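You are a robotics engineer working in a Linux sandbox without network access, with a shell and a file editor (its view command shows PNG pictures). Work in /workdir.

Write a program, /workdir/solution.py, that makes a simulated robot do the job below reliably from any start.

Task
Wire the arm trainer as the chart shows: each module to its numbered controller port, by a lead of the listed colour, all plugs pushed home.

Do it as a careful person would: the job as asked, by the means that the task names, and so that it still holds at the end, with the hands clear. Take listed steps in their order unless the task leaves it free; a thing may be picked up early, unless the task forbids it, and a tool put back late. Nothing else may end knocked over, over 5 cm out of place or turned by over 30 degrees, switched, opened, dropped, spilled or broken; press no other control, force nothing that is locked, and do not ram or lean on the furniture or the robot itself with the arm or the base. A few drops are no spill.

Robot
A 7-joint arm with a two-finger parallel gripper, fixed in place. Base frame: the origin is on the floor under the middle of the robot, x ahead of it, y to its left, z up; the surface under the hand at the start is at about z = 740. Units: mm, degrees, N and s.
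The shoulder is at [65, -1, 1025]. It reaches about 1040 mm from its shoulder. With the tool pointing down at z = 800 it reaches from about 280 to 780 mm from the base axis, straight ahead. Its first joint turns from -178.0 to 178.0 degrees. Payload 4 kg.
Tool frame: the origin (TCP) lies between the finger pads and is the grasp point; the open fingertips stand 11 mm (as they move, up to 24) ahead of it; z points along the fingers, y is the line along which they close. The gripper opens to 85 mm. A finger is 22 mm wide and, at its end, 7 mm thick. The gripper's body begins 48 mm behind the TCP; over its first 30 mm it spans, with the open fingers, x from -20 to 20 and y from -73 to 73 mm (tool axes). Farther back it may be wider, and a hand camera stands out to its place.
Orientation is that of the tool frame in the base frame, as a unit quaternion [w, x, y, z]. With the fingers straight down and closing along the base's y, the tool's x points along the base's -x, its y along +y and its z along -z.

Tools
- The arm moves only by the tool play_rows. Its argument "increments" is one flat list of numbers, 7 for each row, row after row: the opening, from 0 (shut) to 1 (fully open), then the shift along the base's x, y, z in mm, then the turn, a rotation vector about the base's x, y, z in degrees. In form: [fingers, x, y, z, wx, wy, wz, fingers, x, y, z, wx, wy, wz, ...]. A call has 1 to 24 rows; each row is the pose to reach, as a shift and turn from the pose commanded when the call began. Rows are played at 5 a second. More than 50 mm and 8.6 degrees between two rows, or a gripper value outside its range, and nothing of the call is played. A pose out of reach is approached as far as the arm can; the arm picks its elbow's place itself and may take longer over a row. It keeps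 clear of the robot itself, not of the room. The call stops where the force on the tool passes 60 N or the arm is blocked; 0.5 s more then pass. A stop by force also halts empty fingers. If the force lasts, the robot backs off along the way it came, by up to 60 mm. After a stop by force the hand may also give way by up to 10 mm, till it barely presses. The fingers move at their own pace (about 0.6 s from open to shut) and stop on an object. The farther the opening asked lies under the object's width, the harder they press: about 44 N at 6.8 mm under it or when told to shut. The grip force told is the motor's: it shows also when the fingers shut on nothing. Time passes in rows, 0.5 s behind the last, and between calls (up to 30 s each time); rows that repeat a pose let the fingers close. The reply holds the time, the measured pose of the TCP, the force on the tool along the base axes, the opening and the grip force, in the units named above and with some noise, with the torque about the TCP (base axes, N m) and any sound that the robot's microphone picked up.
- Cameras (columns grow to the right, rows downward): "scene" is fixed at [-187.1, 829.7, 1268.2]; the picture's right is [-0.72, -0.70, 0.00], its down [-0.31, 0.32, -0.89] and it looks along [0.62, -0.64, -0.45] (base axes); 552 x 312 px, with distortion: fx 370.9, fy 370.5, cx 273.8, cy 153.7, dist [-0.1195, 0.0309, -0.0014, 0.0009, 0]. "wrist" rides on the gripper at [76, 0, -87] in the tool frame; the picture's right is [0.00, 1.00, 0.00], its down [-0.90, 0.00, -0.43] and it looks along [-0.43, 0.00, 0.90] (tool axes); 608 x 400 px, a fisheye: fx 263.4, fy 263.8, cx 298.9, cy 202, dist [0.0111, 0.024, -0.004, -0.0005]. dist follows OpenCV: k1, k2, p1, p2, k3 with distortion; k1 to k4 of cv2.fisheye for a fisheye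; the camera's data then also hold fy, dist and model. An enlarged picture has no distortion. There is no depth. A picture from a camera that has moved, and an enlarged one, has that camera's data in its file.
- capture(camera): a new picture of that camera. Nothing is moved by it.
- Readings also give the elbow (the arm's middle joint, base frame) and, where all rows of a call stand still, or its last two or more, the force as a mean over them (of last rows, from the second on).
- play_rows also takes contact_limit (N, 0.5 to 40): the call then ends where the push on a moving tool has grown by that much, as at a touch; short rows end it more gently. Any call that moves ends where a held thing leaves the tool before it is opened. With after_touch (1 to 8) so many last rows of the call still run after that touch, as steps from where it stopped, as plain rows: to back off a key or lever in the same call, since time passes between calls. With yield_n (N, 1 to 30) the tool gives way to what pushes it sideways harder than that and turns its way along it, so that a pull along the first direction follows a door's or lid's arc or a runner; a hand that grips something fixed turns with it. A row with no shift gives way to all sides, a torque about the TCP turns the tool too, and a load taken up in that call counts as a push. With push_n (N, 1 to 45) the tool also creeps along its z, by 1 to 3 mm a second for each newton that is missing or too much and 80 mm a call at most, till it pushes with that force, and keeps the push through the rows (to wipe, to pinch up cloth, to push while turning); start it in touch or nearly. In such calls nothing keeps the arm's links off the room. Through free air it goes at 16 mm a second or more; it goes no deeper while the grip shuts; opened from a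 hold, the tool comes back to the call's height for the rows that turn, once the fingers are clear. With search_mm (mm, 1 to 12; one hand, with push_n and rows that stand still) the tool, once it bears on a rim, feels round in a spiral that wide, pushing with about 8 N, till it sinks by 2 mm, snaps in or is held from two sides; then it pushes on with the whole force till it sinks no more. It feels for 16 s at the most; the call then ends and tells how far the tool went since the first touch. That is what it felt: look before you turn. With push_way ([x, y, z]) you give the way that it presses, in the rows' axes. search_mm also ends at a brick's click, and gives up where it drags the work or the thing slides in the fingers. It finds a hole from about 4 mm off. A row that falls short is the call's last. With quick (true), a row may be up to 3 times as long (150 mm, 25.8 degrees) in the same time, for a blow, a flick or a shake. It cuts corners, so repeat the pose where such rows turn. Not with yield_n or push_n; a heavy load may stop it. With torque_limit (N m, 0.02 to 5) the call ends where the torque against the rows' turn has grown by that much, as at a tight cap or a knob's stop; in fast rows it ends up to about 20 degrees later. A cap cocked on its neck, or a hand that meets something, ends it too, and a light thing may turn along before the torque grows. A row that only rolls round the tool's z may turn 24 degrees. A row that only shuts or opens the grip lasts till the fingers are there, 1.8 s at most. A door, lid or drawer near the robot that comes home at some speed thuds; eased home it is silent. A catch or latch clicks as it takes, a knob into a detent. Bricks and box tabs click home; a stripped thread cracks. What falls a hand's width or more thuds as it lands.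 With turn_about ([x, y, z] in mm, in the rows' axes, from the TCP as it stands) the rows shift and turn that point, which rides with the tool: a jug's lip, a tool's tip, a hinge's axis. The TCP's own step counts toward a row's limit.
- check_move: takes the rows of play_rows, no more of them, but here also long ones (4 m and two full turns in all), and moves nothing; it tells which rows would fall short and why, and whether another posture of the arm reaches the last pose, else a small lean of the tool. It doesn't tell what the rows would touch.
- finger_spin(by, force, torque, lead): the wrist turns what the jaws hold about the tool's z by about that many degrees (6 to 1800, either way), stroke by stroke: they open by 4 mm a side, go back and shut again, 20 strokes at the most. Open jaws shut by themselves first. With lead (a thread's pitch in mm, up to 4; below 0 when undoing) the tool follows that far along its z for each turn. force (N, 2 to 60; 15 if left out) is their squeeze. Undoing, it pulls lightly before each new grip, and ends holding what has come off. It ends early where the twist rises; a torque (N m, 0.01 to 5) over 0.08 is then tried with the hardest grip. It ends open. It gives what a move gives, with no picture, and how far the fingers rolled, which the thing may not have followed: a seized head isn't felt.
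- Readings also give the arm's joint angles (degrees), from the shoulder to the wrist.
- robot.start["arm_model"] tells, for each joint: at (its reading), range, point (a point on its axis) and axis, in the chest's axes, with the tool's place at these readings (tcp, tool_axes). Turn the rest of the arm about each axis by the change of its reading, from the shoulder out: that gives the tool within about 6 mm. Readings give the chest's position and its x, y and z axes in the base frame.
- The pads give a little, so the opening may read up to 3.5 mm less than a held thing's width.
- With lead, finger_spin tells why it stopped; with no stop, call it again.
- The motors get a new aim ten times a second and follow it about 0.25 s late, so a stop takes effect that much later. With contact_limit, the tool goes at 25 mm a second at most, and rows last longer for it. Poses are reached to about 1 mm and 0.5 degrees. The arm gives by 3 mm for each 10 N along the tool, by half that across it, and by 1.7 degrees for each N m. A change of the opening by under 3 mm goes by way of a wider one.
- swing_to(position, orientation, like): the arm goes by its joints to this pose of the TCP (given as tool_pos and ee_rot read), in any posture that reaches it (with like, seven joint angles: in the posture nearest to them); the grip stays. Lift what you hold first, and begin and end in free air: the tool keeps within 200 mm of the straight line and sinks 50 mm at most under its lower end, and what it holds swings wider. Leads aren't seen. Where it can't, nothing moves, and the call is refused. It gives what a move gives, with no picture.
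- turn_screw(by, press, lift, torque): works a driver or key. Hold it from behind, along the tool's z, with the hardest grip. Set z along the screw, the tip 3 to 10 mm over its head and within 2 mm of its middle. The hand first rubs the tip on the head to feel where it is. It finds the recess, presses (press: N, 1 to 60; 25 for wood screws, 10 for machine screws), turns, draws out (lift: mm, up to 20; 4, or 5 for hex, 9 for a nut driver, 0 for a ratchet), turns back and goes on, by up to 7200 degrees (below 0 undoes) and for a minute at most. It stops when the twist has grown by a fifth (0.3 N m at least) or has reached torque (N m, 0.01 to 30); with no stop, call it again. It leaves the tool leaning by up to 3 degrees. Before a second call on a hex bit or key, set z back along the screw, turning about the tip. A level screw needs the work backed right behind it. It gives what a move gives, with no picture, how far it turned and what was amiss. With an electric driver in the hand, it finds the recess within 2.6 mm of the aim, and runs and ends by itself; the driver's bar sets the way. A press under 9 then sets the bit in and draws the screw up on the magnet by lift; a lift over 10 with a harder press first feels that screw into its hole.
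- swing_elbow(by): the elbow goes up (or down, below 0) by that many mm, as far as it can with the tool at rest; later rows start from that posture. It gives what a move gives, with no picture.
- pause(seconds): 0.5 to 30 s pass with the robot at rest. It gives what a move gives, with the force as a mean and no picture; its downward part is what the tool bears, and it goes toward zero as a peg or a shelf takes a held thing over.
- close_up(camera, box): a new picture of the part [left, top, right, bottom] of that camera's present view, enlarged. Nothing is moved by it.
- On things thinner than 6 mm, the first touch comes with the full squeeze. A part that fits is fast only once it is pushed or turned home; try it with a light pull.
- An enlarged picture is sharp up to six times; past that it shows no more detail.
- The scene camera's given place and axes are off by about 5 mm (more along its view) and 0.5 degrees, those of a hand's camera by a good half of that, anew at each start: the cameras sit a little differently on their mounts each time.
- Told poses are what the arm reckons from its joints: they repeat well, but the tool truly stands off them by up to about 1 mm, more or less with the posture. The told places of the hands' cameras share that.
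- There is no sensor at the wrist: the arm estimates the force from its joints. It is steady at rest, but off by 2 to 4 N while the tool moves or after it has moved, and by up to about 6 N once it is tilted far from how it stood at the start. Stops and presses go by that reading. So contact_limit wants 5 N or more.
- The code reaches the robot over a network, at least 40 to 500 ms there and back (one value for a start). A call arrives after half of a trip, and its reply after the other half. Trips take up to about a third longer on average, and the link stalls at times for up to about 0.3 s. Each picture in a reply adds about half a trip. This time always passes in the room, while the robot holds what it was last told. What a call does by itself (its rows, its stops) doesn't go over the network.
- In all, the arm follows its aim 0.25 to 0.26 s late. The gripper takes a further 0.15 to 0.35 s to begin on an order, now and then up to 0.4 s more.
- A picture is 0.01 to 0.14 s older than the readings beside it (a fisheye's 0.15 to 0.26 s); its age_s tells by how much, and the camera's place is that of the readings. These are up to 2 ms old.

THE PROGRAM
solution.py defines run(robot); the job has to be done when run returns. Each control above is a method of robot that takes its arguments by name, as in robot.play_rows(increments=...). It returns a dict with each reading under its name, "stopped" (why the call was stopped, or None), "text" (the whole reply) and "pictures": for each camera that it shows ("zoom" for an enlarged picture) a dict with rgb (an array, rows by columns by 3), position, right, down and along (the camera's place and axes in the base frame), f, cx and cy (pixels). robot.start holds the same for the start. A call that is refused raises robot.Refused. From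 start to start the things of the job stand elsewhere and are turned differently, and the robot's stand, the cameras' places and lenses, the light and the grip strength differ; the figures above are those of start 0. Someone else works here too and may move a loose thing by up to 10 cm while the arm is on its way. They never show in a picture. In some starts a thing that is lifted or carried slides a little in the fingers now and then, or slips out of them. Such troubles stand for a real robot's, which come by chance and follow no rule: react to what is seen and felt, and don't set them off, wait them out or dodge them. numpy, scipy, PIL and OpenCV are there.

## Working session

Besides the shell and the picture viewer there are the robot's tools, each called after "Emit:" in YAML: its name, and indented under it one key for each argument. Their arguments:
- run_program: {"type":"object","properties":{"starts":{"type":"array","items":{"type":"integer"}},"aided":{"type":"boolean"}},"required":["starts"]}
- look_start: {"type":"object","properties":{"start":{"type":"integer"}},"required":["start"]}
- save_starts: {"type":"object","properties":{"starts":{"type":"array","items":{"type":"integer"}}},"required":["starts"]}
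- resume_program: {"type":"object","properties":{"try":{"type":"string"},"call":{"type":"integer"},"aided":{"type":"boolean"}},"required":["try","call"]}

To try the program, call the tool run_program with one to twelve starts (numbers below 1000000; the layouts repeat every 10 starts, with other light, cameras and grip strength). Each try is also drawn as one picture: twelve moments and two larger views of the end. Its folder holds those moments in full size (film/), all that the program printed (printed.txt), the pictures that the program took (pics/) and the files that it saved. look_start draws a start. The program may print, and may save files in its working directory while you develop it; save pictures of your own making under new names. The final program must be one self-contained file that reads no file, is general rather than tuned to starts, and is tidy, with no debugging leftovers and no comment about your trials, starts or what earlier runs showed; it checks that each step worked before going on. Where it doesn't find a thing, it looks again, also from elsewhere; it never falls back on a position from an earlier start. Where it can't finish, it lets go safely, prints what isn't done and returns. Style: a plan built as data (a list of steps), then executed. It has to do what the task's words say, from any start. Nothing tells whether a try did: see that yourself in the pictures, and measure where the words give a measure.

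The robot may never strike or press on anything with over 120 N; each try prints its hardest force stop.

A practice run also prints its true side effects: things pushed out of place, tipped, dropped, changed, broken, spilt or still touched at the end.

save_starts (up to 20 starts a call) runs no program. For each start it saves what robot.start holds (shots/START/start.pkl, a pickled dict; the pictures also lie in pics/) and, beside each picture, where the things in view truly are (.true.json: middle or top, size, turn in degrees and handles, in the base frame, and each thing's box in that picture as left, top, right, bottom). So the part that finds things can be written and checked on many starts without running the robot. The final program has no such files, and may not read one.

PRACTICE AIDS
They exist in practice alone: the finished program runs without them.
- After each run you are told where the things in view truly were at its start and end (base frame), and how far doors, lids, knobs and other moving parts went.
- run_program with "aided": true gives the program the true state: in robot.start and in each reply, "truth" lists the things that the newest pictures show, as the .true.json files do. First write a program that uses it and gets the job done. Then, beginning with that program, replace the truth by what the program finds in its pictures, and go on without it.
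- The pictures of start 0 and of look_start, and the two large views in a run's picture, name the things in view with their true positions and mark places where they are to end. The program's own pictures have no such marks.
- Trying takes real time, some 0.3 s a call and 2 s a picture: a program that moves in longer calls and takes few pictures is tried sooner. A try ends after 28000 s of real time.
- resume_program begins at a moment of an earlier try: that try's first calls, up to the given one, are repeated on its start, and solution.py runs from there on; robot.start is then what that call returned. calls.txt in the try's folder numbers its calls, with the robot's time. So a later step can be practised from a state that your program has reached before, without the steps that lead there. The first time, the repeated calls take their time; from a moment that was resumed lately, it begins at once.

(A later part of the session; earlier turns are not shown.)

```bash
cd /workdir && head -c 29000 src/d_work.py
```

```text
# ---------------------------------------------------------------------------- the work

Grasps = namedtuple("Grasps", "tool opening cost upright")


def possible_grasps():
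    """The tool's poses in the frame of a lying plug.

    Only those from behind at a low slant let the plug be stood upright; the others serve to move it.
    """
    skews = (0, -12, 12, -24, 24, -34, 34)
    side, lean, skew = np.vstack([grid((0,), (60, 55, 50, 45), skews[:5]),
                                  grid((0,), (-25, -12, 0, 12, 25, 35), skews),
                                  grid((180,), (-25, -12, 0, 12, 25, 35, 45, 55), skews)]).T
    upright = (side == 0) & (lean >= 45)
    axes = attitude(side + skew, lean)
    back = np.where(upright, 5.0, 0.0)          # the pads bear on the rear half of the body
    ahead = np.where(upright, 13.2 - PAD * np.cos(np.radians(lean)), 10 * np.sin(np.radians(lean)))
    tips = (heading(side + skew) * ahead[:, None] - np.outer(back, [1, 0, 0])
            + np.outer(PAD * abs(np.sin(np.radians(lean))) + 1 - BODY[2], UP))
    cost = np.where(upright, (lean - 56) ** 2 / 20, 45 + abs(lean) / 10) + skew ** 2 / 70
    return Grasps(frame(axes, tips - FINGERTIP * axes[..., 2]), AJAR + 0.35 * abs(skew), cost, upright)


GRASPS = possible_grasps()


def peek_pose(tool):
    """Where the hand stands, a little back from a grasp, to have a close look at the plug."""
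    tilt, spin = tilt_and_spin(tool)
    axes = turn(tilt * 40 / np.maximum(norm(tilt, axis=-1, keepdims=True), 40)) @ attitude(spin, 0)
    return frame(axes, apply(tool, FINGERTIP * UP) - (FINGERTIP + 70) * axes[..., 2] + 10 * UP)


def standing(hole, side):
    """A plug with its tip at the hole and the face that lay on top toward the bearing `side`."""
    return frame(euler("ZY", side, 90), hole + TIP[0] * UP)


class Wirer:
    """Carries out the steps of a plan."""

    def __init__(self, arm, bench, plan):
        self.arm, self.bench = arm, bench
        self.ends = {step: np.array(step.ends) for step in plan}    # where its plugs were last; loose ones first
        self.colour = self.grip = None      # of the held plug; grip is its pose in the tool
        self.tether = None                  # where the other end of the held lead is
        self.tools = {}                     # socket: the tool's pose, on the deck, that seated its plug

    # ------------------------------------------------------------------------ room to move

    def map_obstacles(self, without=()):
        relief = self.bench.solid.copy()
        for plug in self.bench.loose:
            if not any(plug is other for other in without):
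                relief.add(plug.pose, (-BODY[0], BODY[0], -BODY[1], BODY[1]), 0)    # it may be brushed
        self.fine, self.coarse = relief.copy(), relief.copy(margin=10)

    def clearance(self, tool, opening):
        """How high the fingers' ends, and the rest of the hand, stay over what is under them."""
        pads, rest = (apply(tool, points) for points in hand_points(opening))
        return (pads[..., 2] - self.fine.at(pads)).min(-1), (rest[..., 2] - self.coarse.at(rest)).min(-1)

    def crowding(self, tool, opening=AJAR):
        pads, rest = self.clearance(tool, opening)
        return shortfall(pads, -1.5, 0.5) + shortfall(rest, 2, 16)

    def travel(self, goal, rise):
        """Goes up, over and down to a pose, high enough to clear everything."""
        for height in range(rise, rise + 200, 20):
            over = shifted(goal, height * UP)
            up = shifted(self.arm.pose, max(0, over[2, 3] - self.arm.pose[2, 3]) * UP)
            pads, rest = self.clearance(self.arm.path(up, over), AJAR)
            if pads.min() > 35 and rest.min() > 22:
                break
        self.arm.move(up, over, goal)

    def grasp_costs(self, pose):
        tools = pose @ GRASPS.tool
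        crowding = [self.crowding(tool, opening) for tool, opening in zip(tools, GRASPS.opening)]
        peeks = peek_pose(tools)
        return (GRASPS.cost + self.arm.strain(tools) + np.array(crowding)
                + 0.3 * (self.arm.strain(peeks) + self.crowding(peeks)))

    def free_room(self, lead):
        """For each cell of the map, how far the ground round it is level and bare but for this lead."""
        bench = self.bench
        clutter = np.zeros(bench.top.rgb.shape[:2], np.uint8)
        for colour, mask in bench.masks.items():
            own = [plug.strand for plug in lead if plug.colour == colour]
            clutter |= morph(mask, cv2.MORPH_OPEN, 1) & ~np.isin(bench.strands[colour], own)
        heights = self.fine.heights
        cells = self.fine.corner + Relief.STEP * np.dstack(np.indices(heights.shape)[::-1])
        points = np.dstack([cells, heights])
        bare = ((bench.top.sample(points, morph(clutter, cv2.MORPH_DILATE, 2)) == 0)
                & (morph(heights, cv2.MORPH_GRADIENT, 1) == 0)
                & (heights == bench.ground.heights) & (heights > TABLE_Z))
        self.room = Relief.STEP * cv2.distanceTransform(bare.astype(np.uint8), cv2.DIST_L2, 5)
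        self.level_points = points[::6, ::6][self.room[::6, ::6] > 8]

    def find_spot(self, near, leash, by_hand=False, to_grasp=True, avoid=None):
        """The best place and heading for a plug whose cable must reach `near`, and its cost.

        by_hand: the held plug is put there, else the hanging one; to_grasp: it is to be picked up there.
        """
        points = self.level_points[level_distance(self.level_points, near) < leash + 60]
        spots = frame(euler("Z", np.arange(0, 360, 15)), points[:, None] + BODY[2] * UP).reshape(-1, 4, 4)
        room = self.fine.at(apply(spots, np.outer((-24, -8, 8, 20), [1, 0, 0])), self.room).min(-1)
        bend = apply(spots, 2.5 * BOOT)
        route = 32 + level_distance(bend, near)
        slant = abs(wrap(bearing(bend - near) - bearing(spots[:, :3, 0])))
        cost = (shortfall(room, 6, 24 if by_hand else 38) * 3 + shortfall(-route, -leash, 45 - leash)
                + (not by_hand) * slant ** 2 / 1500)
        if avoid is not None:
            cost += shortfall(level_distance(place(spots), avoid), 50, 100)
        keep = np.argsort(cost)[:4000]
        spots, cost = spots[keep], cost[keep]
        if by_hand:
            tools = spots @ inv(self.grip)
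            cost += self.arm.strain(tools) + self.crowding(tools)
        if to_grasp:
            straight = np.flatnonzero(GRASPS.upright & (GRASPS.opening == AJAR))[1::2]
            tools = spots[:, None] @ GRASPS.tool[straight]
            cost += (self.arm.strain(tools) + self.crowding(tools) + GRASPS.cost[straight]).min(1)
        if not len(spots):
            raise Trouble("there is no room to lay a plug")
        return cost.min(), spots[cost.argmin()]

    # ------------------------------------------------------------------------ picking up and laying down

    def look_closely(self, plug):
        """A lying plug's pose; it may be propped up, or lie higher or lower than it seemed."""
        middle = place(plug.pose)
        clues = Clues(self.arm.photo(middle + grid((-34, 34), (-34, 34), (0,))), self.bench.gains, middle)
        flat = np.diag([3, 3, 0]), (0, 0, 8)
        free = np.array([2.5 * AHEAD, 2.5 * ASIDE, 8 * unit(middle - place(self.bench.top.pose))]), (22, 15, 10)
        pose, agreement = clues.confirm(plug.pose, plug.colour, flat, free)
        if agreement < 0.9:
            pose, agreement = max((pose, agreement), clues.confirm(plug.pose @ REVERSED, plug.colour, flat, free),
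                                  key=lambda fit: fit[1])
        if agreement < 0.7:
            raise Trouble(f"the {plug.colour} plug isn't where it was")
        return frame(euler("ZY", bearing(pose[:3, 0]), -np.degrees(np.arcsin(pose[2, 0]))), place(pose))

    def pick(self, plug):
        """Grips a plug and lifts it a little; tells whether it can be stood upright in this grip."""
        arm = self.arm
        self.map_obstacles(without=[plug])
        choice = self.grasp_costs(plug.pose).argmin()
        arm.asked = GRASPS.opening[choice]
        self.travel(peek_pose(plug.pose @ GRASPS.tool[choice]), 40)
        pose = self.look_closely(plug)
        costs = self.grasp_costs(pose)
        costs[choice] -= 3
        if costs.min() >= UNFIT + 45:
            raise Trouble(f"the fingers can't get at the {plug.colour} plug")
        changed, choice = costs.argmin() != choice, costs.argmin()
        tool = pose @ GRASPS.tool[choice]
        dbg("pick", plug.colour, apply(inv(self.bench.deck), place(pose)), "head", wrap(bearing(pose[:3, 0]) - bearing(self.bench.deck[:3, 0])), "grasp", choice, costs[choice], arm.strain(tool), *self.clearance(tool, GRASPS.opening[choice]), "pitch", -np.degrees(np.arcsin(pose[2, 0])))  #D
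        arm.asked = GRASPS.opening[choice]
        if changed:
            self.travel(shifted(tool, 16 * UP), 40)
        else:
            arm.move(shifted(tool, 35 * UP), shifted(tool, 16 * UP))
        arm.feel(place(tool) - place(arm.pose), step=4)
        if arm.pose[2, 3] - tool[2, 3] > 6:
            raise Trouble("the fingers landed on something")
        self.close_on(plug.colour, pose, GRASPS.opening[choice])
        if GRASPS.upright[choice]:
            self.check_grip(self.photo_of_held(), 1.5)
        arm.move(shifted(arm.pose, 60 * UP))
        return GRASPS.upright[choice]

    def close_on(self, colour, pose, opening):
        """Shuts the fingers on a plug; if they catch a cable too, once more a little higher."""
        arm = self.arm
        for rise in (4, 0):
            arm.fingers(0)
            if abs(arm.reply["opening"] - 2 * BODY[1]) < 1.5:
                grip = inv(arm.pose) @ pose
                pin, side = unit(grip[:3, 0] * [1, 0, 1]), np.sign(grip[1, 1]) * ASIDE      # the pads have squared it
                self.grip = frame(np.column_stack([pin, side, np.cross(pin, side)]), place(grip) * [1, 0, 1])
                self.colour = colour
                return
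            dbg("OPENING", arm.reply["opening"])  #D
            arm.fingers(opening)
            arm.nudge(rise * UP)
        raise Trouble("the fingers didn't close on the plug alone")

    def photo_of_held(self):
        """A picture of the held plug and of what lies just ahead of its pin."""
        return self.arm.photo(apply(self.arm.pose @ self.grip, grid((-28, 64), (-26, 26), (-12, 12))))

    def check_grip(self, view, doubt):
        """Finds how the plug sits in the fingers; it may have slid or turned."""
        pose = self.arm.pose @ self.grip
        axes = pose[:3, :3].T
        pose, agreement = Clues(view, self.bench.gains, place(pose)).confirm(
            pose, self.colour, (axes * [[doubt], [0.7], [0.3]], (0.7, 0.5 * doubt, 0.5)),
            (axes * [[4], [0.7], [3]], (0.7, 13, 0.5)))
        if agreement < 0.55:
            raise Trouble(f"the {self.colour} plug isn't made out in the fingers")
        self.grip = inv(self.arm.pose) @ pose
        dbg("held tip", apply(self.grip, TIP), "angle", np.degrees(np.arctan2(self.grip[0, 0], self.grip[2, 0])), agreement)  #D
        dbg_grip(self)  #D

    def hanging(self, tip, side, lean):
        """The tool's pose at which the lead's free plug hangs with its tip at this point."""
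        axes = attitude(side, lean)
        out = -axes @ self.grip[:3, 0]
        rise = np.arcsin(out[..., 2:])
        drop = CABLE + TIP[0] - BOOT[0] - BEND * (rise + np.pi / 2 - np.cos(rise))
        offset = axes @ apply(self.grip, BOOT) + BEND * (1 + np.sin(rise)) * heading(bearing(out)) - drop * UP
        return frame(axes, tip - offset)

    def hang_over(self, tips, then=None):
        """Poses with one attitude that hang the free plug at each of these points in turn.

        The cable should leave the hand level or downward, and the hand turn little, also toward `then`.
        """
        side, lean = grid(np.arange(0, 360, 10), (0, 15, 30, 45, 60)).T
        poses = np.array([self.hanging(tip, side, lean) for tip in tips])
        cost = (self.arm.strain(poses).max(0) + self.crowding(poses[-1])
                + 12 * np.maximum(-(poses[0] @ self.grip)[:, 2, 0], 0)
                + norm(turn_between(self.arm.pose, poses[0]), axis=-1) / 20)
        if then is not None:
            cost += abs(wrap(side - tilt_and_spin(then)[1])) / 10
        return poses[:, cost.argmin()]

    def lay(self, tip_now, spot, then):
        """Lifts the lead till its other plug hangs free, and lays that one down at the spot."""
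        arm, ahead, high = self.arm, spot[:3, 0], self.bench.deck[2, 3] + 75
        dbg("lay at", apply(inv(self.bench.deck), place(spot)), "head", wrap(bearing(spot[:3, 0]) - bearing(self.bench.deck[:3, 0])))  #D
        slack, lifted = self.hang_over([tip_now - 45 * UP, [*tip_now[:2], high]])
        arm.move(slack)
        arm.move(lifted, least=10)
        dbg_truth(self, "lifted", [*tip_now[:2], high])  #D
        tip = apply(spot, TIP) - BODY[2] * UP
        above = tip + 12 * (ahead + UP)
        over, low, leaning, laid = self.hang_over(
            [[*above[:2], high], above, tip - 18 * ahead - 14 * UP, tip - 115 * (ahead + UP)], then)
        arm.glide(over)
        dbg_truth(self, "over", [*above[:2], high])  #D
        arm.move(low, least=6)
        dbg_truth(self, "low", above)  #D
        arm.move(leaning, laid, least=6)
        dbg_truth(self, "laid", tip)  #D
        self.tether = place(spot)

    def put_down(self, spot):
        """Puts the held plug down at the spot."""
        tool = spot @ inv(self.grip)
        dbg("put at", apply(inv(self.bench.deck), place(spot)), "head", wrap(bearing(spot[:3, 0]) - bearing(self.bench.deck[:3, 0])))  #D
        self.travel(shifted(tool, 14 * UP), 50)
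        self.arm.feel(-13 * UP, step=4)
        self.arm.fingers(AJAR)
        self.grip = None
        self.arm.move(shifted(self.arm.pose, 110 * UP))

    # ------------------------------------------------------------------------ plugging in

    def over(self, point, side, height):
        """The tool's pose that holds the plug upright with its tip so high over a point."""
        return standing(point + height * UP, side) @ inv(self.grip)

    def best_side(self, socket, other_end):
        """The bearing from which the hand best brings the plug to a socket; the cable leaves on the far side."""
        hole, sides = self.bench.socket(socket), np.arange(0, 360, 10)
        seated = self.over(hole, sides, -PIN)
        cost = (np.maximum(self.arm.strain(seated), self.arm.strain(shifted(seated, 80 * UP)))
                + self.crowding(seated) + wrap(sides - bearing(hole - other_end)) ** 2 / 900)
        dbg("side", sides[cost.argmin()], "want", bearing(hole - other_end), cost.min())  #D
        return sides[cost.argmin()] if cost.min() < UNFIT + 36 else None

    def best_loop(self, anchor, socket):
        """Where the spare length of a lead should come to lie, so that it keeps off the empty sockets."""
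        bench = self.bench
        start, end = bench.socket(anchor), bench.socket(socket)
        ways, length = heading(np.arange(0, 360, 10)), max(CABLE - 60, norm(end - start) + 5)
        reach = (length ** 2 - norm(end - start) ** 2) / (2 * (length - ways @ (end - start)))
        bends = start + reach[:, None] * ways
        route = np.concatenate([np.linspace(start, bends, 20), np.linspace(bends, end, 20)])
        empty = np.array([bench.socket(k) for k in range(SOCKETS) if k != socket and k not in bench.seated] + [-end])
        gaps = level_distance(route[:, :, None], empty).min(0)
        outside = np.clip(abs(apply(inv(bench.deck), bends)) - [PLATE[1], PLATE[3], 0], 0, None)
        cost = np.exp(-(gaps / 35) ** 2).sum(1) + outside.sum(1) / 100
        return ways, bends, cost

    def route_to(self, anchor, socket):
        """Draws the lead out the way its spare length should lie; gives the side to plug it in from."""
        ways, bends, cost = self.best_loop(anchor, socket)
        for k in np.argsort(cost)[:12]:
            side = self.best_side(socket, bends[k])
            if side is None:
                return None
            far = self.over(self.bench.socket(anchor) + 205 * ways[k], side, 55)
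            if self.arm.strain(far) + self.crowding(far) < 25:
                dbg("loop", apply(inv(self.bench.deck), bends[k]), cost[k], cost.min())  #D
                self.travel(far, 0)
                break
        return side

    def depth(self, hole):
        return hole[2] - apply(self.arm.pose @ self.grip, TIP)[2]

    def sweep_clear(self, view, hole, side):
        """Pushes a cable that lies at the hole aside with the pin; tells whether there was one."""
        points = hole + 2 * UP + raster((-9, 9, -9, 9), 0.5)
        cable = morph(sum(colour_masks(view.rgb, self.bench.gains).values()), cv2.MORPH_OPEN, view.scale(hole))
        shadowed = np.zeros_like(cable)
        held = view.project(apply(self.arm.pose @ self.grip, grid((-1, 1), (-1, 1), (-1, 1)) * (BODY + 1)))
        cv2.fillConvexPoly(shadowed, cv2.convexHull(held.astype(np.int32)), 1)
        covered = points[(view.sample(points, cable * (1 - shadowed)) > 0) & (level_distance(points, hole) < 9)]
        if len(covered) < 40:
            return False
        middle = covered.mean(0)
        away = np.linalg.svd(covered - middle, full_matrices=False)[2][1]
        away *= np.sign(away @ (middle - hole) + 1e-6)
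        start = hole + away * (away @ (middle - hole) - 8)
        dbg("SWEEP", len(covered), euler("Z", side).T @ (middle - hole), euler("Z", side).T @ away)  #D
        self.arm.move(self.over(start, side, 14), self.over(start, side, 5))
        self.arm.feel(-3.7 * UP)
        self.arm.feel(hole + 24 * away - start, step=4, limit=5)
        self.arm.feel(-8 * away, step=4, limit=8)
        self.arm.move(shifted(self.arm.pose, 13 * UP), self.over(hole, side, 14))
        return True

    def insert(self, socket, side):
        """Pushes the held plug home into a socket and lets it go."""
        arm, bench = self.arm, self.bench
        hole, sweeps = bench.socket(socket), 0
        self.travel(self.over(hole, side, 14), 45)
        for offset in ((0, 0), (2.6, 0), (-2.6, 0), (0, 0), (5.2, 0), (-5.2, 0), (0, 2.4), (0, -2.4)):
            while True:
                view = self.photo_of_held()
                self.check_grip(view, 0.7)
                if self.crowding(self.over(hole, side, -PIN)) >= UNFIT:
                    raise Trouble("the plug has slid too far in the fingers")
                if sweeps >= 5 or not self.sweep_clear(view, hole, side):
                    break
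                sweeps += 1
                if sweeps == 2:
                    break
            rings = find_rings(view, frame(origin=hole - RING_DEPTH * UP), (-18, 18, -18, 18), 0.6)
            dbg("ring", socket, bench.layout[socket].round(), [(euler("Z", side).T @ (r - hole)).round(2).tolist() for r in rings])  #D
            aim = (rings[0] + RING_DEPTH * UP if rings else hole) + euler("Z", side) @ [*offset, 0]
            arm.move(self.over(aim, side, 11), self.over(aim, side, 3.5))
            arm.feel(-15 * UP, step=1.5)
            dbg("depth", self.depth(hole), "offset", offset, "off", euler("Z", side).T @ (apply(arm.pose @ self.grip, TIP) - aim))  #D
            if self.depth(hole) > 4.5 and self.push_home(hole):
                dbg("home", euler("Z", side).T @ (apply(arm.pose @ self.grip, TIP) - aim))  #D
                bench.seated[socket] = Plug(self.colour, inv(bench.deck) @ standing(hole - PIN * UP, side))
                self.tools[socket] = inv(bench.deck) @ arm.pose
                arm.fingers(AJAR)
                self.grip = None
                back = shifted(arm.pose, -45 * arm.pose[:3, 2])
                arm.move(back, shifted(back, 70 * UP))
                return
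            self.draw_out(hole)
            arm.move(self.over(hole, side, 14))
        raise Trouble("the plug doesn't go in")

    def push_home(self, hole):
        """Pushes the entered plug on till it snaps in; the arm is left bearing nothing."""
        aimed, snapped = self.depth(hole), False
        for target in (PIN + 5, PIN + 8, PIN + 11):     # the arm gives way, so these set the force
            before = self.depth(hole)
            snapped = "snap" in self.arm.nudge((aimed - target) * UP, 4)["text"]
            aimed = target
            dbg("push", snapped, self.depth(hole), self.arm.reply["force"])  #D
            if snapped or self.depth(hole) < min(before + 1, PIN - 5):
                break
        self.arm.nudge((aimed - self.depth(hole)) * UP, 2)
        return snapped

    def draw_out(self, hole):
        """Draws the held plug straight up till its pin is free."""
        for _ in range(3):
            if self.depth(hole) > -3:
                self.arm.feel((self.depth(hole) + 6) * UP, step=3, limit=25)
        if self.depth(hole) > -1:
            raise Trouble("the plug sticks in the socket")

    def unplug(self, socket):
        """Takes a seated plug out again, gripping it as it was put in."""
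        arm, bench = self.arm, self.bench
        tool, plug = bench.deck @ self.tools[socket], bench.seated[socket]
        self.map_obstacles()
        arm.asked = AJAR
        self.travel(shifted(tool, -45 * tool[:3, 2]), 50)
        arm.move(shifted(tool, -25 * tool[:3, 2]))
        if arm.feel(place(tool) - place(arm.pose), step=4):
            raise Trouble("the fingers landed on something")
        self.close_on(plug.colour, bench.deck @ plug.pose, AJAR)
        self.draw_out(bench.socket(socket))
        del bench.seated[socket]
        bench.map_relief()
        self.tether = bench.socket(socket)
        arm.move(shifted(arm.pose, 50 * UP))
        self.check_grip(self.photo_of_held(), 1.5)

    # ------------------------------------------------------------------------ one lead

    def open_sockets(self, step):
        return [socket for socket in step.sockets if socket not in self.bench.seated]

    def loose_ends(self, step):
        """The loose plugs of this step's lead; each plug belongs to the lead that was last nearest."""
        plugs = [plug for plug in self.bench.loose if plug.colour == step.colour]
        wanted = [(other, k) for other in self.ends if other.colour == step.colour
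                  for k in range(len(self.open_sockets(other)))]
        doubt = np.reshape([np.sqrt(level_distance(place(plug.pose), self.ends[other][k]))
                            + 60 * max(0, 0.85 - plug.agreement) for other, k in wanted for plug in plugs],
                           (len(wanted), len(plugs)))
        found = []
        for row, column in zip(*linear_sum_assignment(doubt)):
            other, k = wanted[row]
            self.ends[other][k] = place(plugs[column].pose)
            found += [plugs[column]] * (other == step)
        return found

    def grasp_cost(self, plug):
        self.map_obstacles(without=[plug])
        return self.grasp_costs(plug.pose).min() + 200 * max(0, 0.85 - plug.agreement)

    def advance(self, step, afresh):
        """Does the next thing for a lead: seats one of its plugs, or lays it where that can be done.

        afresh: a plug that is already seated is taken out, to lift the lead from where it can't be got at.
        """
        bench = self.bench
        anchor = next((socket for socket in step.sockets if socket in bench.seated), None)
        lead = sorted(self.loose_ends(step), key=self.grasp_cost)
        if anchor is not None and afresh:
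            self.unplug(anchor)
            anchor, upright, mates = None, True, lead
        elif lead:
            mates = lead[1:]
            self.tether = place(lead[-1].pose) if anchor is None else bench.socket(anchor)
            upright = self.pick(lead[0])
        else:
            raise Trouble(f"no {step.colour} plug is to be seen")
        self.map_obstacles(without=lead)
        self.free_room(lead)
        if anchor is not None:
            self.finish(step, anchor, upright)
        else:
            tip = apply(mates[0].pose, 0.6 * TIP) if mates else self.tether
            if not (upright and self.begin(step, tip)):
                self.lay_out(step, tip)

    def begin(self, step, tip):
        """Lays the free plug within reach of a socket and seats the held one there, if that can be done."""
        options = [(*self.find_spot(self.bench.socket(socket), 225), socket) for socket in step.sockets]
        dbg("spots", [(round(float(o[0]), 1), self.bench.layout[o[2]].round().tolist()) for o in options])  #D
        for _, spot, socket in sorted(options, key=lambda option: option[0]):
            side = self.best_side(socket, apply(spot, 4 * BOOT))
            if side is not None:
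                self.ends[step][:] = place(spot), self.bench.socket(socket)
                self.lay(tip, spot, self.over(self.bench.socket(socket), side, 0))
                self.insert(socket, side)
                return True
        return False

    def finish(self, step, anchor, upright):
        """Seats the lead's second plug, or else puts it where it can be gripped for that."""
        socket, = self.open_sockets(step)
        side = self.route_to(anchor, socket) if upright else None
        if side is not None:
            self.insert(socket, side)
        else:
            _, spot = self.find_spot(self.tether, 240, by_hand=True)
            self.ends[step][0] = place(spot)
            self.put_down(spot)

    def lay_out(self, step, tip):
        """Lays the whole lead down so that one of its plugs can be gripped from behind."""
        options = []
        for by_hand in (True, False):                   # either plug may be that one
            cost, good = self.find_spot(place(self.bench.deck), 450, by_hand)
            more, spare = self.find_spot(place(good), 235, not by_hand, to_grasp=False, avoid=place(good))
            options.append((cost + 0.5 * more, *((spare, good) if by_hand else (good, spare))))
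        dbg("options", [round(float(o[0]), 1) for o in options])  #D
        _, for_hanging, for_held = min(options, key=lambda option: option[0])
        self.ends[step][:] = place(for_hanging), place(for_held)
        self.lay(tip, for_hanging, for_held @ inv(self.grip))
        self.put_down(for_held)

    def let_go(self):
        """Frees the hand after trouble and raises it; a plug that it holds is put down nearby."""
        arm = self.arm
        try:
            if self.grip is not None and arm.holds() and not arm.feel(25 * UP, step=5, limit=15):
                self.put_down(self.find_spot(self.tether, 240, by_hand=True)[1])
        except Trouble as trouble:
            dbg("TROUBLE in letting go", trouble)  #D
            arm.feel(max(arm.pose[2, 3] - self.bench.deck[2, 3] - 30, 1) * -UP, step=5)
        self.grip = None
        arm.fingers(AJAR)
        arm.move(shifted(arm.pose, max(0, self.bench.deck[2, 3] + 160 - arm.pose[2, 3]) * UP))

    def connect(self, step):
        """Works at a step till both of its plugs are seen to sit, or it has gone wrong too often."""
        setbacks = 0
        for _ in range(12):
            if not self.open_sockets(step):
                return
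            try:
                self.advance(step, afresh=setbacks % 4 == 3)
                setbacks += setbacks % 4 == 3
                self.bench.look()
            except Trouble as trouble:
                dbg("TROUBLE", trouble)  #D
                setbacks += 1
                with suppress(Trouble):
                    self.let_go()
                with suppress(Trouble):
                    self.bench.look((0, 0, -130, 130)[setbacks % 4])


# ---------------------------------------------------------------------------- the plan

Step = namedtuple("Step", "title colour sockets ends")


def make_plan(bench, wiring):
    """One step for each row of the chart, with a lead for it, in an order that keeps sockets clear."""
    leads = {}
    for plug in bench.loose:
        if plug.agreement > 0.78:
            leads.setdefault((plug.colour, plug.strand), []).append(tuple(place(plug.pose)))
    leads = [(colour, (places[0], places[-1])) for (colour, _), places in leads.items()]
    effort = np.array([[norm(np.mean(ends, 0) - bench.socket(module)) ** 2 + 1e7 * (colour != wanted)
                        for colour, ends in leads] for wanted, _, module in wiring])
    chosen = dict(zip(*linear_sum_assignment(effort)))
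    steps = [Step(f"row {row + 1} of the chart ({colour} lead)", colour, (module, port), leads[chosen[row]][1])
             for row, (colour, port, module) in enumerate(wiring)]

    # A lead hinders a later one by lying over its sockets, or by taking up the controller's top,
    # where the spare plug of a connection far from the mat has to be laid.
    ends = bench.layout[[step.sockets for step in steps]]
    runs = np.linspace(ends[:, 0], ends[:, 1], 30, axis=1)
    gaps = norm(runs[:, None, :, None] - ends[None, :, None], axis=-1).min((2, 3))
    inner = np.clip((PLATE[1] - abs(ends[..., 0]).max(1) - 100) / 100
```

```bash
cd /workdir && tail -c +29001 src/d_work.py; echo ------; cat src/hook.py; echo -----; cat build.py; echo ----; cat dev/rp.py; cat dev/oy.py dev/first.py
```

```text
, 0, 1)
    hindrance = np.exp(-(gaps / 25) ** 2) + inner

    @lru_cache(None)
    def order(left):
        return min(((hindrance[k, list(left - {k})].sum() + order(left - {k})[0], (k,) + order(left - {k})[1])
                    for k in left), default=(0, ()))

    return [steps[k] for k in order(frozenset(range(len(steps))))[1]]


def run(robot):
    arm = Arm(robot)
    try:
        bench = Bench(arm)
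        plan = make_plan(bench, bench.read_wiring())
    except Trouble as trouble:
        print(f"Not done: nothing is wired, since {trouble}.")
        return
    wirer = Wirer(arm, bench, plan)
    for step in plan:
        dbg("STEP", step.title, bench.layout[list(step.sockets)].round(), apply(inv(bench.deck), step.ends).round())  #D
        wirer.connect(step)
    for step in plan:
        if not all(socket in bench.seated for socket in step.sockets):
            print(f"Not done: {step.title}.")
------


# ---- development hooks (not part of the final program)
import time as _time, pickle as _pickle, traceback as _tb
_LOG = open("log.txt", "w"); _N = [0, 0]; _T0 = _time.time(); _ARM = [None]
def _fmt(x):
    if isinstance(x, np.ndarray): return str(np.round(x.astype(float), 2).tolist())
    if isinstance(x, (float, np.floating)): return f"{x:.2f}"
    return str(x)
def dbg(*a):
    print(f"[{_N[0]}]", *map(_fmt, a), file=_LOG, flush=True)
def dbg2(*a): dbg("  ..", *a)
def dbg_top(bench):
    im = bench.top.rgb.copy()
    for p in bench.loose:
        a, b = np.rint(bench.top.project(apply(p.pose, [[0, 0, 0], [40, 0, 0]]))).astype(int).tolist()
        cv2.arrowedLine(im, a, b, (255, 0, 255), 1); cv2.putText(im, str(p.strand), a, 0, 0.5, (255, 255, 255), 1)
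    cv2.imwrite(f"top{_N[0]:04d}.jpg", im[80:-80, 130:-130, ::-1], [1, 88])
    state = {k: v for k, v in bench.__dict__.items() if k in ("home", "deck", "layout", "ports", "modules", "seated", "gains", "marks")}
    state["mount"] = bench.arm.mount; state["seated"] = {k: tuple(p) for k, p in bench.seated.items()}
    _pickle.dump(state, open(f"state{_N[0]:04d}.pkl", "wb"))
class _Rec:
    def __init__(s, robot):
        s.robot = robot; s.start = robot.start; s.Refused = robot.Refused
        s.f = open("calls.pkl", "wb"); _pickle.dump(("start", {}, robot.start), s.f)
    def __getattr__(s, name):
        def call(**k):
            _N[0] += 1
            try: r = getattr(s.robot, name)(**k)
            except s.Refused as e:
                dbg("REFUSED", name, e); _pickle.dump((name, k, str(e)), s.f); raise
            _pickle.dump((name, k, r), s.f); s.f.flush()
            if "tool_pos" in r:
                extra = [l for l in r["text"].split("\n") if l.startswith(("heard", "stopped", "out of"))]
                dbg2(name, len(k.get("increments", [])) // 7, "t", r["t"], "real", int(_time.time() - _T0), "p", r["tool_pos"], "F", r["force"], "o", r["opening"], "q", np.round(r["joint angles"]).astype(int).tolist(), *[e[:90] for e in extra])
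            return r
        return call
_run = run
def run(robot):
    try: _run(_Rec(robot))
    except Exception:
        dbg("CRASH", _tb.format_exc()); print("CRASH")
    dbg("END cpu", _time.process_time(), "real", _time.time() - _T0)
def dbg_truth(w, stage, want):
    if "truth" not in w.arm.robot.start or w.colour not in ("orange", "yellow"): return
    out = []
    held = w.arm.pose @ w.grip; axes = euler("Z", bearing(-held[:3, 0]))
    for k in range(1 if stage == "laid" else 3):
        r = w.arm.call("capture", camera="scene")
        ts = [t for t in r["truth"] if t["name"] == w.colour + " plug" and norm(t["centre"] - place(held)) > 25]
        if ts:
            t = min(ts, key=lambda t: norm(np.array(t["centre"]) - want))
            out += [(axes.T @ (np.array(t["centre"]) - want)).round(), t["tilt"]]
    dbg("   truth", stage, "rise", np.degrees(np.arcsin(-held[2, 0])), *out)
def dbg_grip(w):
    if "truth" not in w.arm.robot.start or w.colour not in ("orange", "yellow"): return
    held = w.arm.pose @ w.grip
    sv = View.of(w.arm.robot.start["pictures"]["scene"]); px = sv.project(place(held)); h = 70 * sv.scale(place(held))
    try: r = w.arm.call("close_up", camera="scene", box=[int(max(px[0] - h, 0)), int(max(px[1] - h, 0)), int(min(px[0] + h, 552)), int(min(px[1] + h, 312))])
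    except Trouble: return
    ts = [t for t in r["truth"] if t["name"] == w.colour + " plug"]
    if ts:
        t = min(ts, key=lambda t: norm(np.array(t["centre"]) - place(held)))
        dbg("   TRUE", apply(inv(held), np.array(t["centre"], float)) - [3, 0, 0], "tilt", t["tilt"], "est", np.degrees(np.arccos(-held[2, 0])), "force", w.arm.reply["finger_force"])
-----
"""build.py [final | extra.py ...]: joins src/ into solution.py"""
import sys,glob,re
text=''.join(open(f).read() for f in sorted(glob.glob('/workdir/src/[a-z]_*.py')))
if sys.argv[1:2]==['final']:
    text=''.join(l for l in text.splitlines(True) if not l.rstrip().endswith('#D')).rstrip()+'\n'
else:
    text+=''.join(open(f).read() for f in sys.argv[1:])+open('/workdir/src/hook.py').read()
open('/workdir/solution.py','w').write(text); compile(text,'solution.py','exec'); print(len(text.splitlines()),'lines')
----
"""offline helpers: S = the built solution, calls(run) = recorded calls"""
import sys,os,pickle,numpy as np,cv2
os.makedirs('/tmp/rp',exist_ok=True); os.chdir('/tmp/rp'); sys.path.insert(0,'/workdir')
import solution as S
from numpy.linalg import inv,norm
np.set_printoptions(precision=2,suppress=True,linewidth=200)
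def calls(run):
    out=[]
    with open(f'/workdir/runs/{run}/calls.pkl','rb') as f:
        while True:
            try: out.append(pickle.load(f))
            except EOFError: return out
def state(run,n=None):
    fs=sorted(f for f in os.listdir(f'/workdir/runs/{run}') if f.startswith('state') and (n is None or int(f[5:9])<=n))
    return pickle.load(open(f'/workdir/runs/{run}/{fs[-1]}','rb'))
def view(c,n,mount=np.eye(4)):
    v=S.View.of(list(c[n][2]['pictures'].values())[0]); v.pose=v.pose@mount; return v
class Fake:
    class Refused(Exception): pass
    def __init__(s,c,at=0): s.c=c; s.start=c[0][2]; s.i=at
    def __getattr__(s,name):
        def f(**k):
            s.i+=1
            while s.c[s.i][0]!=name: s.i+=1
            return s.c[s.i][2]
        return f
def pose_at(c,n):
    while not(isinstance(c[n][2],dict) and 'tool_pos' in c[n][2]): n-=1
    return c[n][2]
def bench_at(run,n,c=None):
    """the bench as it was after the look that ended with call n"""
    c=c or calls(run); b=S.Bench.__new__(S.Bench); b.arm=S.Arm(Fake(c,n-3)); st=state(run,n); b.arm.mount=st.pop('mount'); b.__dict__.update(st); b.seated={k:S.Plug(*p) for k,p in b.seated.items()}
    b.arm.take(pose_at(c,n)); b.arm.move=lambda *a,**k:None; b.arm.unwind=lambda:None
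    b.look(); return b
def sheet(ims,n,W,out='a',names=None):
    ims=[cv2.resize(i if i.ndim==3 else cv2.cvtColor(i,cv2.COLOR_GRAY2RGB),(W,int(i.shape[0]*W/i.shape[1])),interpolation=cv2.INTER_AREA if i.shape[1]>W else cv2.INTER_LINEAR) for i in ims]
    for i,t in zip(ims,names or []): cv2.putText(i,str(t),(3,12),0,0.45,(255,0,255),1)
    rows=[]
    for k in range(0,len(ims),n):
        r=ims[k:k+n]; H=max(i.shape[0] for i in r); r=np.hstack([np.pad(i,((0,H-i.shape[0]),(0,0),(0,0))) for i in r]); rows.append(np.pad(r,((0,0),(0,n*W-r.shape[1]),(0,0))))
    cv2.imwrite(f'/workdir/v/{out}.png',np.vstack(rows)[...,::-1])
_mp = make_plan
def make_plan(bench, wiring):
    return [s for s in _mp(bench, wiring) if s.colour in ("orange", "yellow")]
_mp = make_plan
def make_plan(bench, wiring):
    plan = _mp(bench, wiring)
    dbg("PLAN", [s.title[4:6] for s in plan])
    return plan[:4]
```

```bash
cd /workdir && ls runs/012 && ls runs/012/*24* | head -60; cat dev/tops.py; cat dev/lays.py; nproc
```

```text
import sys,glob; sys.path.insert(0,'/workdir/dev')
from rp import *
run=sys.argv[1]; lo,hi=(int(a) for a in sys.argv[2:4]); n=int(sys.argv[4]) if len(sys.argv)>4 else 3
fs=[f for f in sorted(glob.glob(f'/workdir/runs/{run}/top*.jpg')) if lo<=int(f[-8:-4])<=hi]
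sheet([cv2.imread(f)[:,60:-60,::-1] for f in fs],n,1800//n,names=[f[-8:-4] for f in fs]); print(len(fs))
import re,sys,glob,numpy as np
np.set_printoptions(precision=0,suppress=True,linewidth=200)
for f in sorted(glob.glob(f'/workdir/runs/{sys.argv[1]}/log.txt')):
    lay=None;out=[]
    for l in open(f):
        m=re.match(r'\[(\d+)\] lay at (\[.*?\]) head (\S+)',l)
        if m: lay=(m[1],np.array(eval(m[2])),float(m[3])); ok=False
        if '] home' in l: ok=True
        if 'TROUBLE' in l or 'STEP' in l: lay=None
        m=re.match(r'\[(\d+)\] pick \w+ (\[.*?\]) head (\S+) grasp (\d+).*pitch (\S+)',l)
        if m and lay and ok:
            d=np.array(eval(m[2]))-lay[1]; a=np.radians(lay[2])
            out.append(f"{lay[0]}:{lay[1][:2]}h{lay[2]:.0f} d({d[0]*np.cos(a)+d[1]*np.sin(a):.0f},{-d[0]*np.sin(a)+d[1]*np.cos(a):.0f},{d[2]:.0f}) dh{(float(m[3])-lay[2]+180)%360-180:.0f} g{m[4]}"); lay=None
    print(f[-18:-8],' | '.join(out))
2ls: cannot access 'runs/012': No such file or directory
```

View /workdir/start0/pics/000_scene.png

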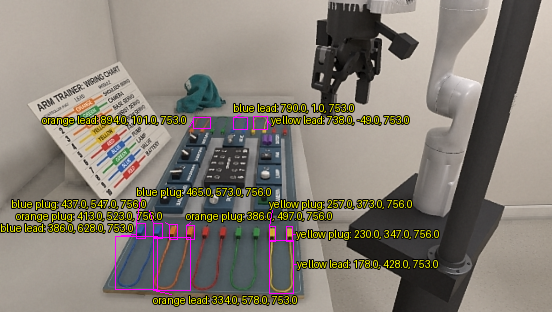

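```bash
cd /workdir && ls runs | tail -30; ls runs/012_start24* 2>/dev/null | head -70; du -sh runs; df -h . | tail -1
```

```text
005_start0
005_start1
005_start2
005_start3
005_start4
005_start5
005_start6
005_start7
005_start8
005_start9
006_start0
007_start0
008_start10
008_start13
008_start15
008_start17
009_start10
009_start17
010_start10
010_start17
011_start20
011_start23
012_start21
012_start22
012_start23
012_start24
012_start25
012_start26
012_start27
012_start28
calls.pkl
calls.txt
film
film.png
log.txt
pics
printed.txt
solution.py
state0020.pkl
state0053.pkl
state0089.pkl
state0117.pkl
state0152.pkl
state0188.pkl
state0217.pkl
state0246.pkl
state0275.pkl
state0301.pkl
state0337.pkl
state0351.pkl
state0368.pkl
state0384.pkl
state0420.pkl
state0446.pkl
state0494.pkl
state0517.pkl
top0020.jpg
top0053.jpg
top0089.jpg
top0117.jpg
top0152.jpg
top0188.jpg
top0217.jpg
top0246.jpg
top0275.jpg
top0301.jpg
top0337.jpg
top0351.jpg
top0368.jpg
top0384.jpg
top0420.jpg
top0446.jpg
top0494.jpg
top0517.jpg
4.8G	runs
/dev/vda        252G  6.2G   75G   8% /
```

```bash
cd /workdir && python dev/tops.py 012_start24 0 520 4 && grep -v '^\[[0-9]*\]   \.\.' runs/012_start24/log.txt | grep -v 'fit near\|truth\|TRUE\|deck \[' | cut -c1-170 | head -120
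```

```text
18
[15] felt -0.40 [584.7, 167.2, 804.0]
[23] likeness [0.35, 0.93, 0.87, 0.89, 0.87, 0.93, 0.95, 0.96, 0.92, 0.55] next [0.44, 0.62, 0.64, 0.51, 0.68, 0.84, 0.53, 0.83, 0.81, 0.3]
[23] likeness [0.74, 0.9, 0.91, 0.88, 0.79, 0.9, 0.93, 0.93, 0.94, 0.92] next [0.11, 0.22, 0.26, 0.25, 0.16, 0.24, 0.35, 0.39, 0.06, 0.23]
[23] STEP row 1 of the chart (orange lead) [[-25.0, 123.0, 0.0], [-76.0, 21.0, 0.0]] [[276.0, 164.0, -24.0], [276.0, 126.0, -24.0]]
[25] pick orange [275.0, 125.41, -24.0] head 179.99 grasp 94 52.73 0.00 1.00 27.27 pitch -0.00
[29] options [4.1, 2.7]
[29] lay at [365.29, 137.48, -24.0] head 14.83
[44] put at [263.47, 137.79, -24.0] head -150.17
[49] SWING [499.7, 82.5, 1065.3] from [499.7, 82.5, 1065.3] [129.0, -46.7, 74.6, 95.2, 47.6, 81.9, -8.5]
[55] pick orange [398.25, 141.03, -24.0] head 29.82 grasp 5 -2.95 0.00 1.00 16.46 pitch 0.00
[59] held tip [10.84, -0.75, 46.92] angle 34.36 1.11
[61] spots [(3.4, [-25.0, 123.0, 0.0]), (0.1, [-76.0, 21.0, 0.0])]
[61] side 300 want -63.01 0.01
[61] lay at [-8.08, 3.35, 6.0] head -15.14
[78] held tip [11.41, -0.37, 47.33] angle 34.74 0.97
[79] ring 11 [-76.0, 21.0, 0.0] [[0.99, 0.36, -0.7]]
[81] depth 8.03 offset (0, 0) off [1.04, 0.86, -8.03]
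[82] push True 13.66 [0.6, -0.3, 9.1]
[83] home [0.99, 0.51, -13.66]
[91] pick orange [-23.57, 4.99, 9.01] head 51.77 grasp 15 7.56 3.03 4.04 20.30 pitch 0.26
[95] held tip [16.12, -0.77, 47.92] angle 45.55 1.15
[97] side 240 want 172.70 5.03
[97] loop [20.38, 158.12, 0.0] 0.86 0.86
[100] held tip [17.38, 0.37, 48.6] angle 45.99 1.09
[101] ring 8 [-25.0, 123.0, 0.0] [[-0.27, 0.58, -0.7]]
[103] depth 2.43 offset (0, 0) off [-0.02, -0.3, -2.43]
[106] held tip [16.92, -0.17, 48.32] angle 45.86 1.12
[107] ring 8 [-25.0, 123.0, 0.0] [[-0.19, 0.58, -0.7]]
[109] depth 8.49 offset (2.6, 0) off [-1.69, 0.22, -8.49]
[110] push True 14.47 [0.0, 1.0, 14.6]
[111] home [-1.68, 0.35, -14.47]
[117] STEP row 5 of the chart (yellow lead) [[85.0, 123.0, 0.0], [76.0, 21.0, 0.0]] [[-275.0, -163.0, -24.0], [-275.0, -125.0, -24.0]]
[119] pick yellow [-274.9, -124.82, -24.0] head -0.13 grasp 5 3.70 6.57 1.00 16.46 pitch 0.00
[123] held tip [10.88, 0.26, 46.34] angle 35.27 1.04
[125] spots [(8.8, [85.0, 123.0, 0.0]), (5.9, [76.0, 21.0, 0.0])]
[125] side 110 want 40.27 5.40
[125] lay at [-8.4, 3.06, 6.0] head 164.85
[142] SWING [646.36, 145.46, 838.32] from [644.1, 141.9, 896.5] [175.4, -75.3, 89.2, 69.9, 96.8, 112.4, 46.7]
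[142] TROUBLE the arm didn't get where it should
[143] put at [34.05, 11.43, 6.0] head -30.15
[144] SWING [612.02, 168.21, 818.07] from [643.2, 139.8, 920.9] [175.4, -68.7, 96.6, 68.3, 88.3, 107.7, 48.0]
[144] TROUBLE in letting go the arm didn't get where it should
[148] SWING [499.5, 85.6, 1065.9] from [499.5, 85.6, 1065.9] [131.9, -52.4, 68.8, 95.2, 53.4, 87.8, -13.4]
[154] pick yellow [-8.79, -11.1, 6.0] head -177.63 grasp 11 2.57 0.00 1.00 13.69 pitch -0.00
[158] held tip [15.71, -0.21, 44.81] angle 41.73 1.17
[160] spots [(8.8, [85.0, 123.0, 0.0]), (5.9, [76.0, 21.0, 0.0])]
[160] side 110 want 40.38 5.60
[160] lay at [-8.28, 3.41, 6.0] head 164.87
[177] held tip [16.39, -0.8, 44.86] angle 42.00 0.98
[178] ring 7 [76.0, 21.0, 0.0] [[0.2, -0.61, -0.7]]
[180] depth 8.77 offset (0, 0) off [-0.07, 0.49, -8.77]
[181] push True 15.01 [-4.5, -1.0, 8.8]
[182] home [-0.11, 0.57, -15.05]
[190] pick yellow [-3.55, -2.86, 6.0] head 91.04 grasp 15 3.05 0.00 1.00 19.11 pitch -0.00
[194] held tip [16.77, -0.92, 44.72] angle 45.65 1.08
[196] side 230 want 169.32 5.44
[196] loop [142.34, 162.09, 0.0] 0.68 0.68
[200] held tip [17.2, -0.31, 44.45] angle 45.75 1.07
[201] ring 12 [85.0, 123.0, 0.0] [[0.11, 1.03, -0.7]]
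[203] depth 2.94 offset (0, 0) off [1.08, 0.18, -2.94]
[206] held tip [17.25, -0.06, 44.7] angle 45.58 1.09
[207] ring 12 [85.0, 123.0, 0.0] [[0.88, 0.6, -0.7]]
[209] depth 8.42 offset (2.6, 0) off [-2.02, 0.5, -8.42]
[210] push True 14.76 [-1.6, -1.4, 10.9]
[211] home [-2.19, 0.78, -14.7]
[217] UNSEATED 7
[219] pick yellow [27.79, -64.33, 3.52] head -53.43 grasp 6 17.81 12.09 3.84 15.37 pitch 2.16
[223] held tip [9.86, 0.31, 48.17] angle 34.94 0.87
[225] side 150 want -159.78 2.80
[225] side 220 want -110.69 5.56
[225] side 220 want -115.66 5.26
[225] side 150 want -164.36 2.31
[225] side 150 want -155.50 3.30
[225] side 220 want -105.19 5.95
[225] side 220 want -120.24 5.04
[225] side 150 want 154.18 0.02
[225] loop [179.62, 57.02, 0.0] 0.78 0.68
[229] held tip [7.08, -0.8, 51.35] angle 28.82 1.06
[230] ring 7 [76.0, 21.0, 0.0] [[0.09, -0.28, -0.7]]
[232] depth 1.98 offset (0, 0) off [-1.16, 0.48, -1.98]
[235] held tip [7.31, -0.13, 51.41] angle 28.94 1.03
[236] ring 7 [76.0, 21.0, 0.0] [[0.04, -0.32, -0.7]]
[238] depth 8.50 offset (2.6, 0) off [-2.14, -0.17, -8.5]
[239] push True 14.72 [-1.5, -2.0, 10.2]
[240] home [-2.33, -0.03, -14.66]
[246] STEP row 4 of the chart (yellow lead) [[195.0, 123.0, 0.0], [38.0, 21.0, 0.0]] [[277.0, -50.0, -24.0], [277.0, -88.0, -24.0]]
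[248] pick yellow [277.07, -88.82, -24.0] head -179.71 grasp 76 42.00 0.00 1.00 30.80 pitch -0.00
[252] options [10.6, 0.1]
[252] lay at [366.35, -63.49, -24.0] head -15.00
[267] put at [264.53, -80.46, -24.0] head -150.00
[277] pick yellow [390.52, -83.12, -24.0] head 4.61 grasp 5 -2.95 0.00 1.00 16.46 pitch 0.00
[281] held tip [11.37, -0.17, 46.99] angle 35.23 1.09
[283] spots [(1.7, [195.0, 123.0, 0.0]), (18.1, [38.0, 21.0, 0.0])]
[283] side 240 want 132.22 21.23
[283] lay at [366.11, 140.58, -24.0] head 15.01
[289] SWING [990.53, -15.03, 1198.0] from [979.3, -17.5, 1196.3] [3.4, 62.4, 33.0, 1.6, -18.9, 58.1, -14.4]
[290] REFUSED swing_to it found no way there; nothing moved
[290] TROUBLE swing_to was refused: it found no way there; nothing moved
[291] put at [332.21, -63.07, -24.0] head 45.01
[303] pick yellow [338.79, -71.49, -23.19] head 36.13 grasp 10 -0.38 0.00 1.59 14.85 pitch -2.14
[307] held tip [13.69, 0.77, 46.85] angle 39.76 1.12
[309] spots [(2.1, [195.0, 123.0, 0.0]), (18.1, [38.0, 21.0, 0.0])]
[309] side 130 want 131.93 9.36
[309] lay at [366.27, 140.06, -24.0] head 14.99
[326] held tip [14.92, 0.83, 47.21] angle 40.15 1.04
[327] ring 14 [195.0, 123.0, 0.0] [[-0.37, -0.18, -0.7]]
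[329] depth 8.02 offset (0, 0) off [0.23, -0.52, -8.02]
[330] push True 14.45 [-4.3, -0.4, 9.8]
[331] home [0.17, -0.83, -14.54]
[339] pick yellow [307.24, 119.91, -21.47] head -21.70 grasp 54 71.79 9.34 3.43 29.95 pitch 0.60
[343] put at [349.34, -63.41, -24.0] head -30.00
[353] pick yellow [342.56, -57.79, -21.53] head -66.38 grasp 91 46.56 0.00 3.42 35.54 pitch 0.33
[356] OPENING 17.10
[359] OPENING 0.00
[361] TROUBLE the fingers didn't close on the plug alone
[363] SWING [783.1, -121.6, 940.2] from [780.2, -121.1, 934.0] [-14.0, 63.4, 27.3, 28.2, -49.4, 88.3, 83.4]
[370] pick yellow [340.74, -53.58, -20.77] head -64.41 grasp 14 50.10 9.94 4.18 23.32 pitch 0.74
[373] OPENING 17.10
[376] OPENING 0.00
[378] TROUBLE the fingers didn't close on the plug alone
```

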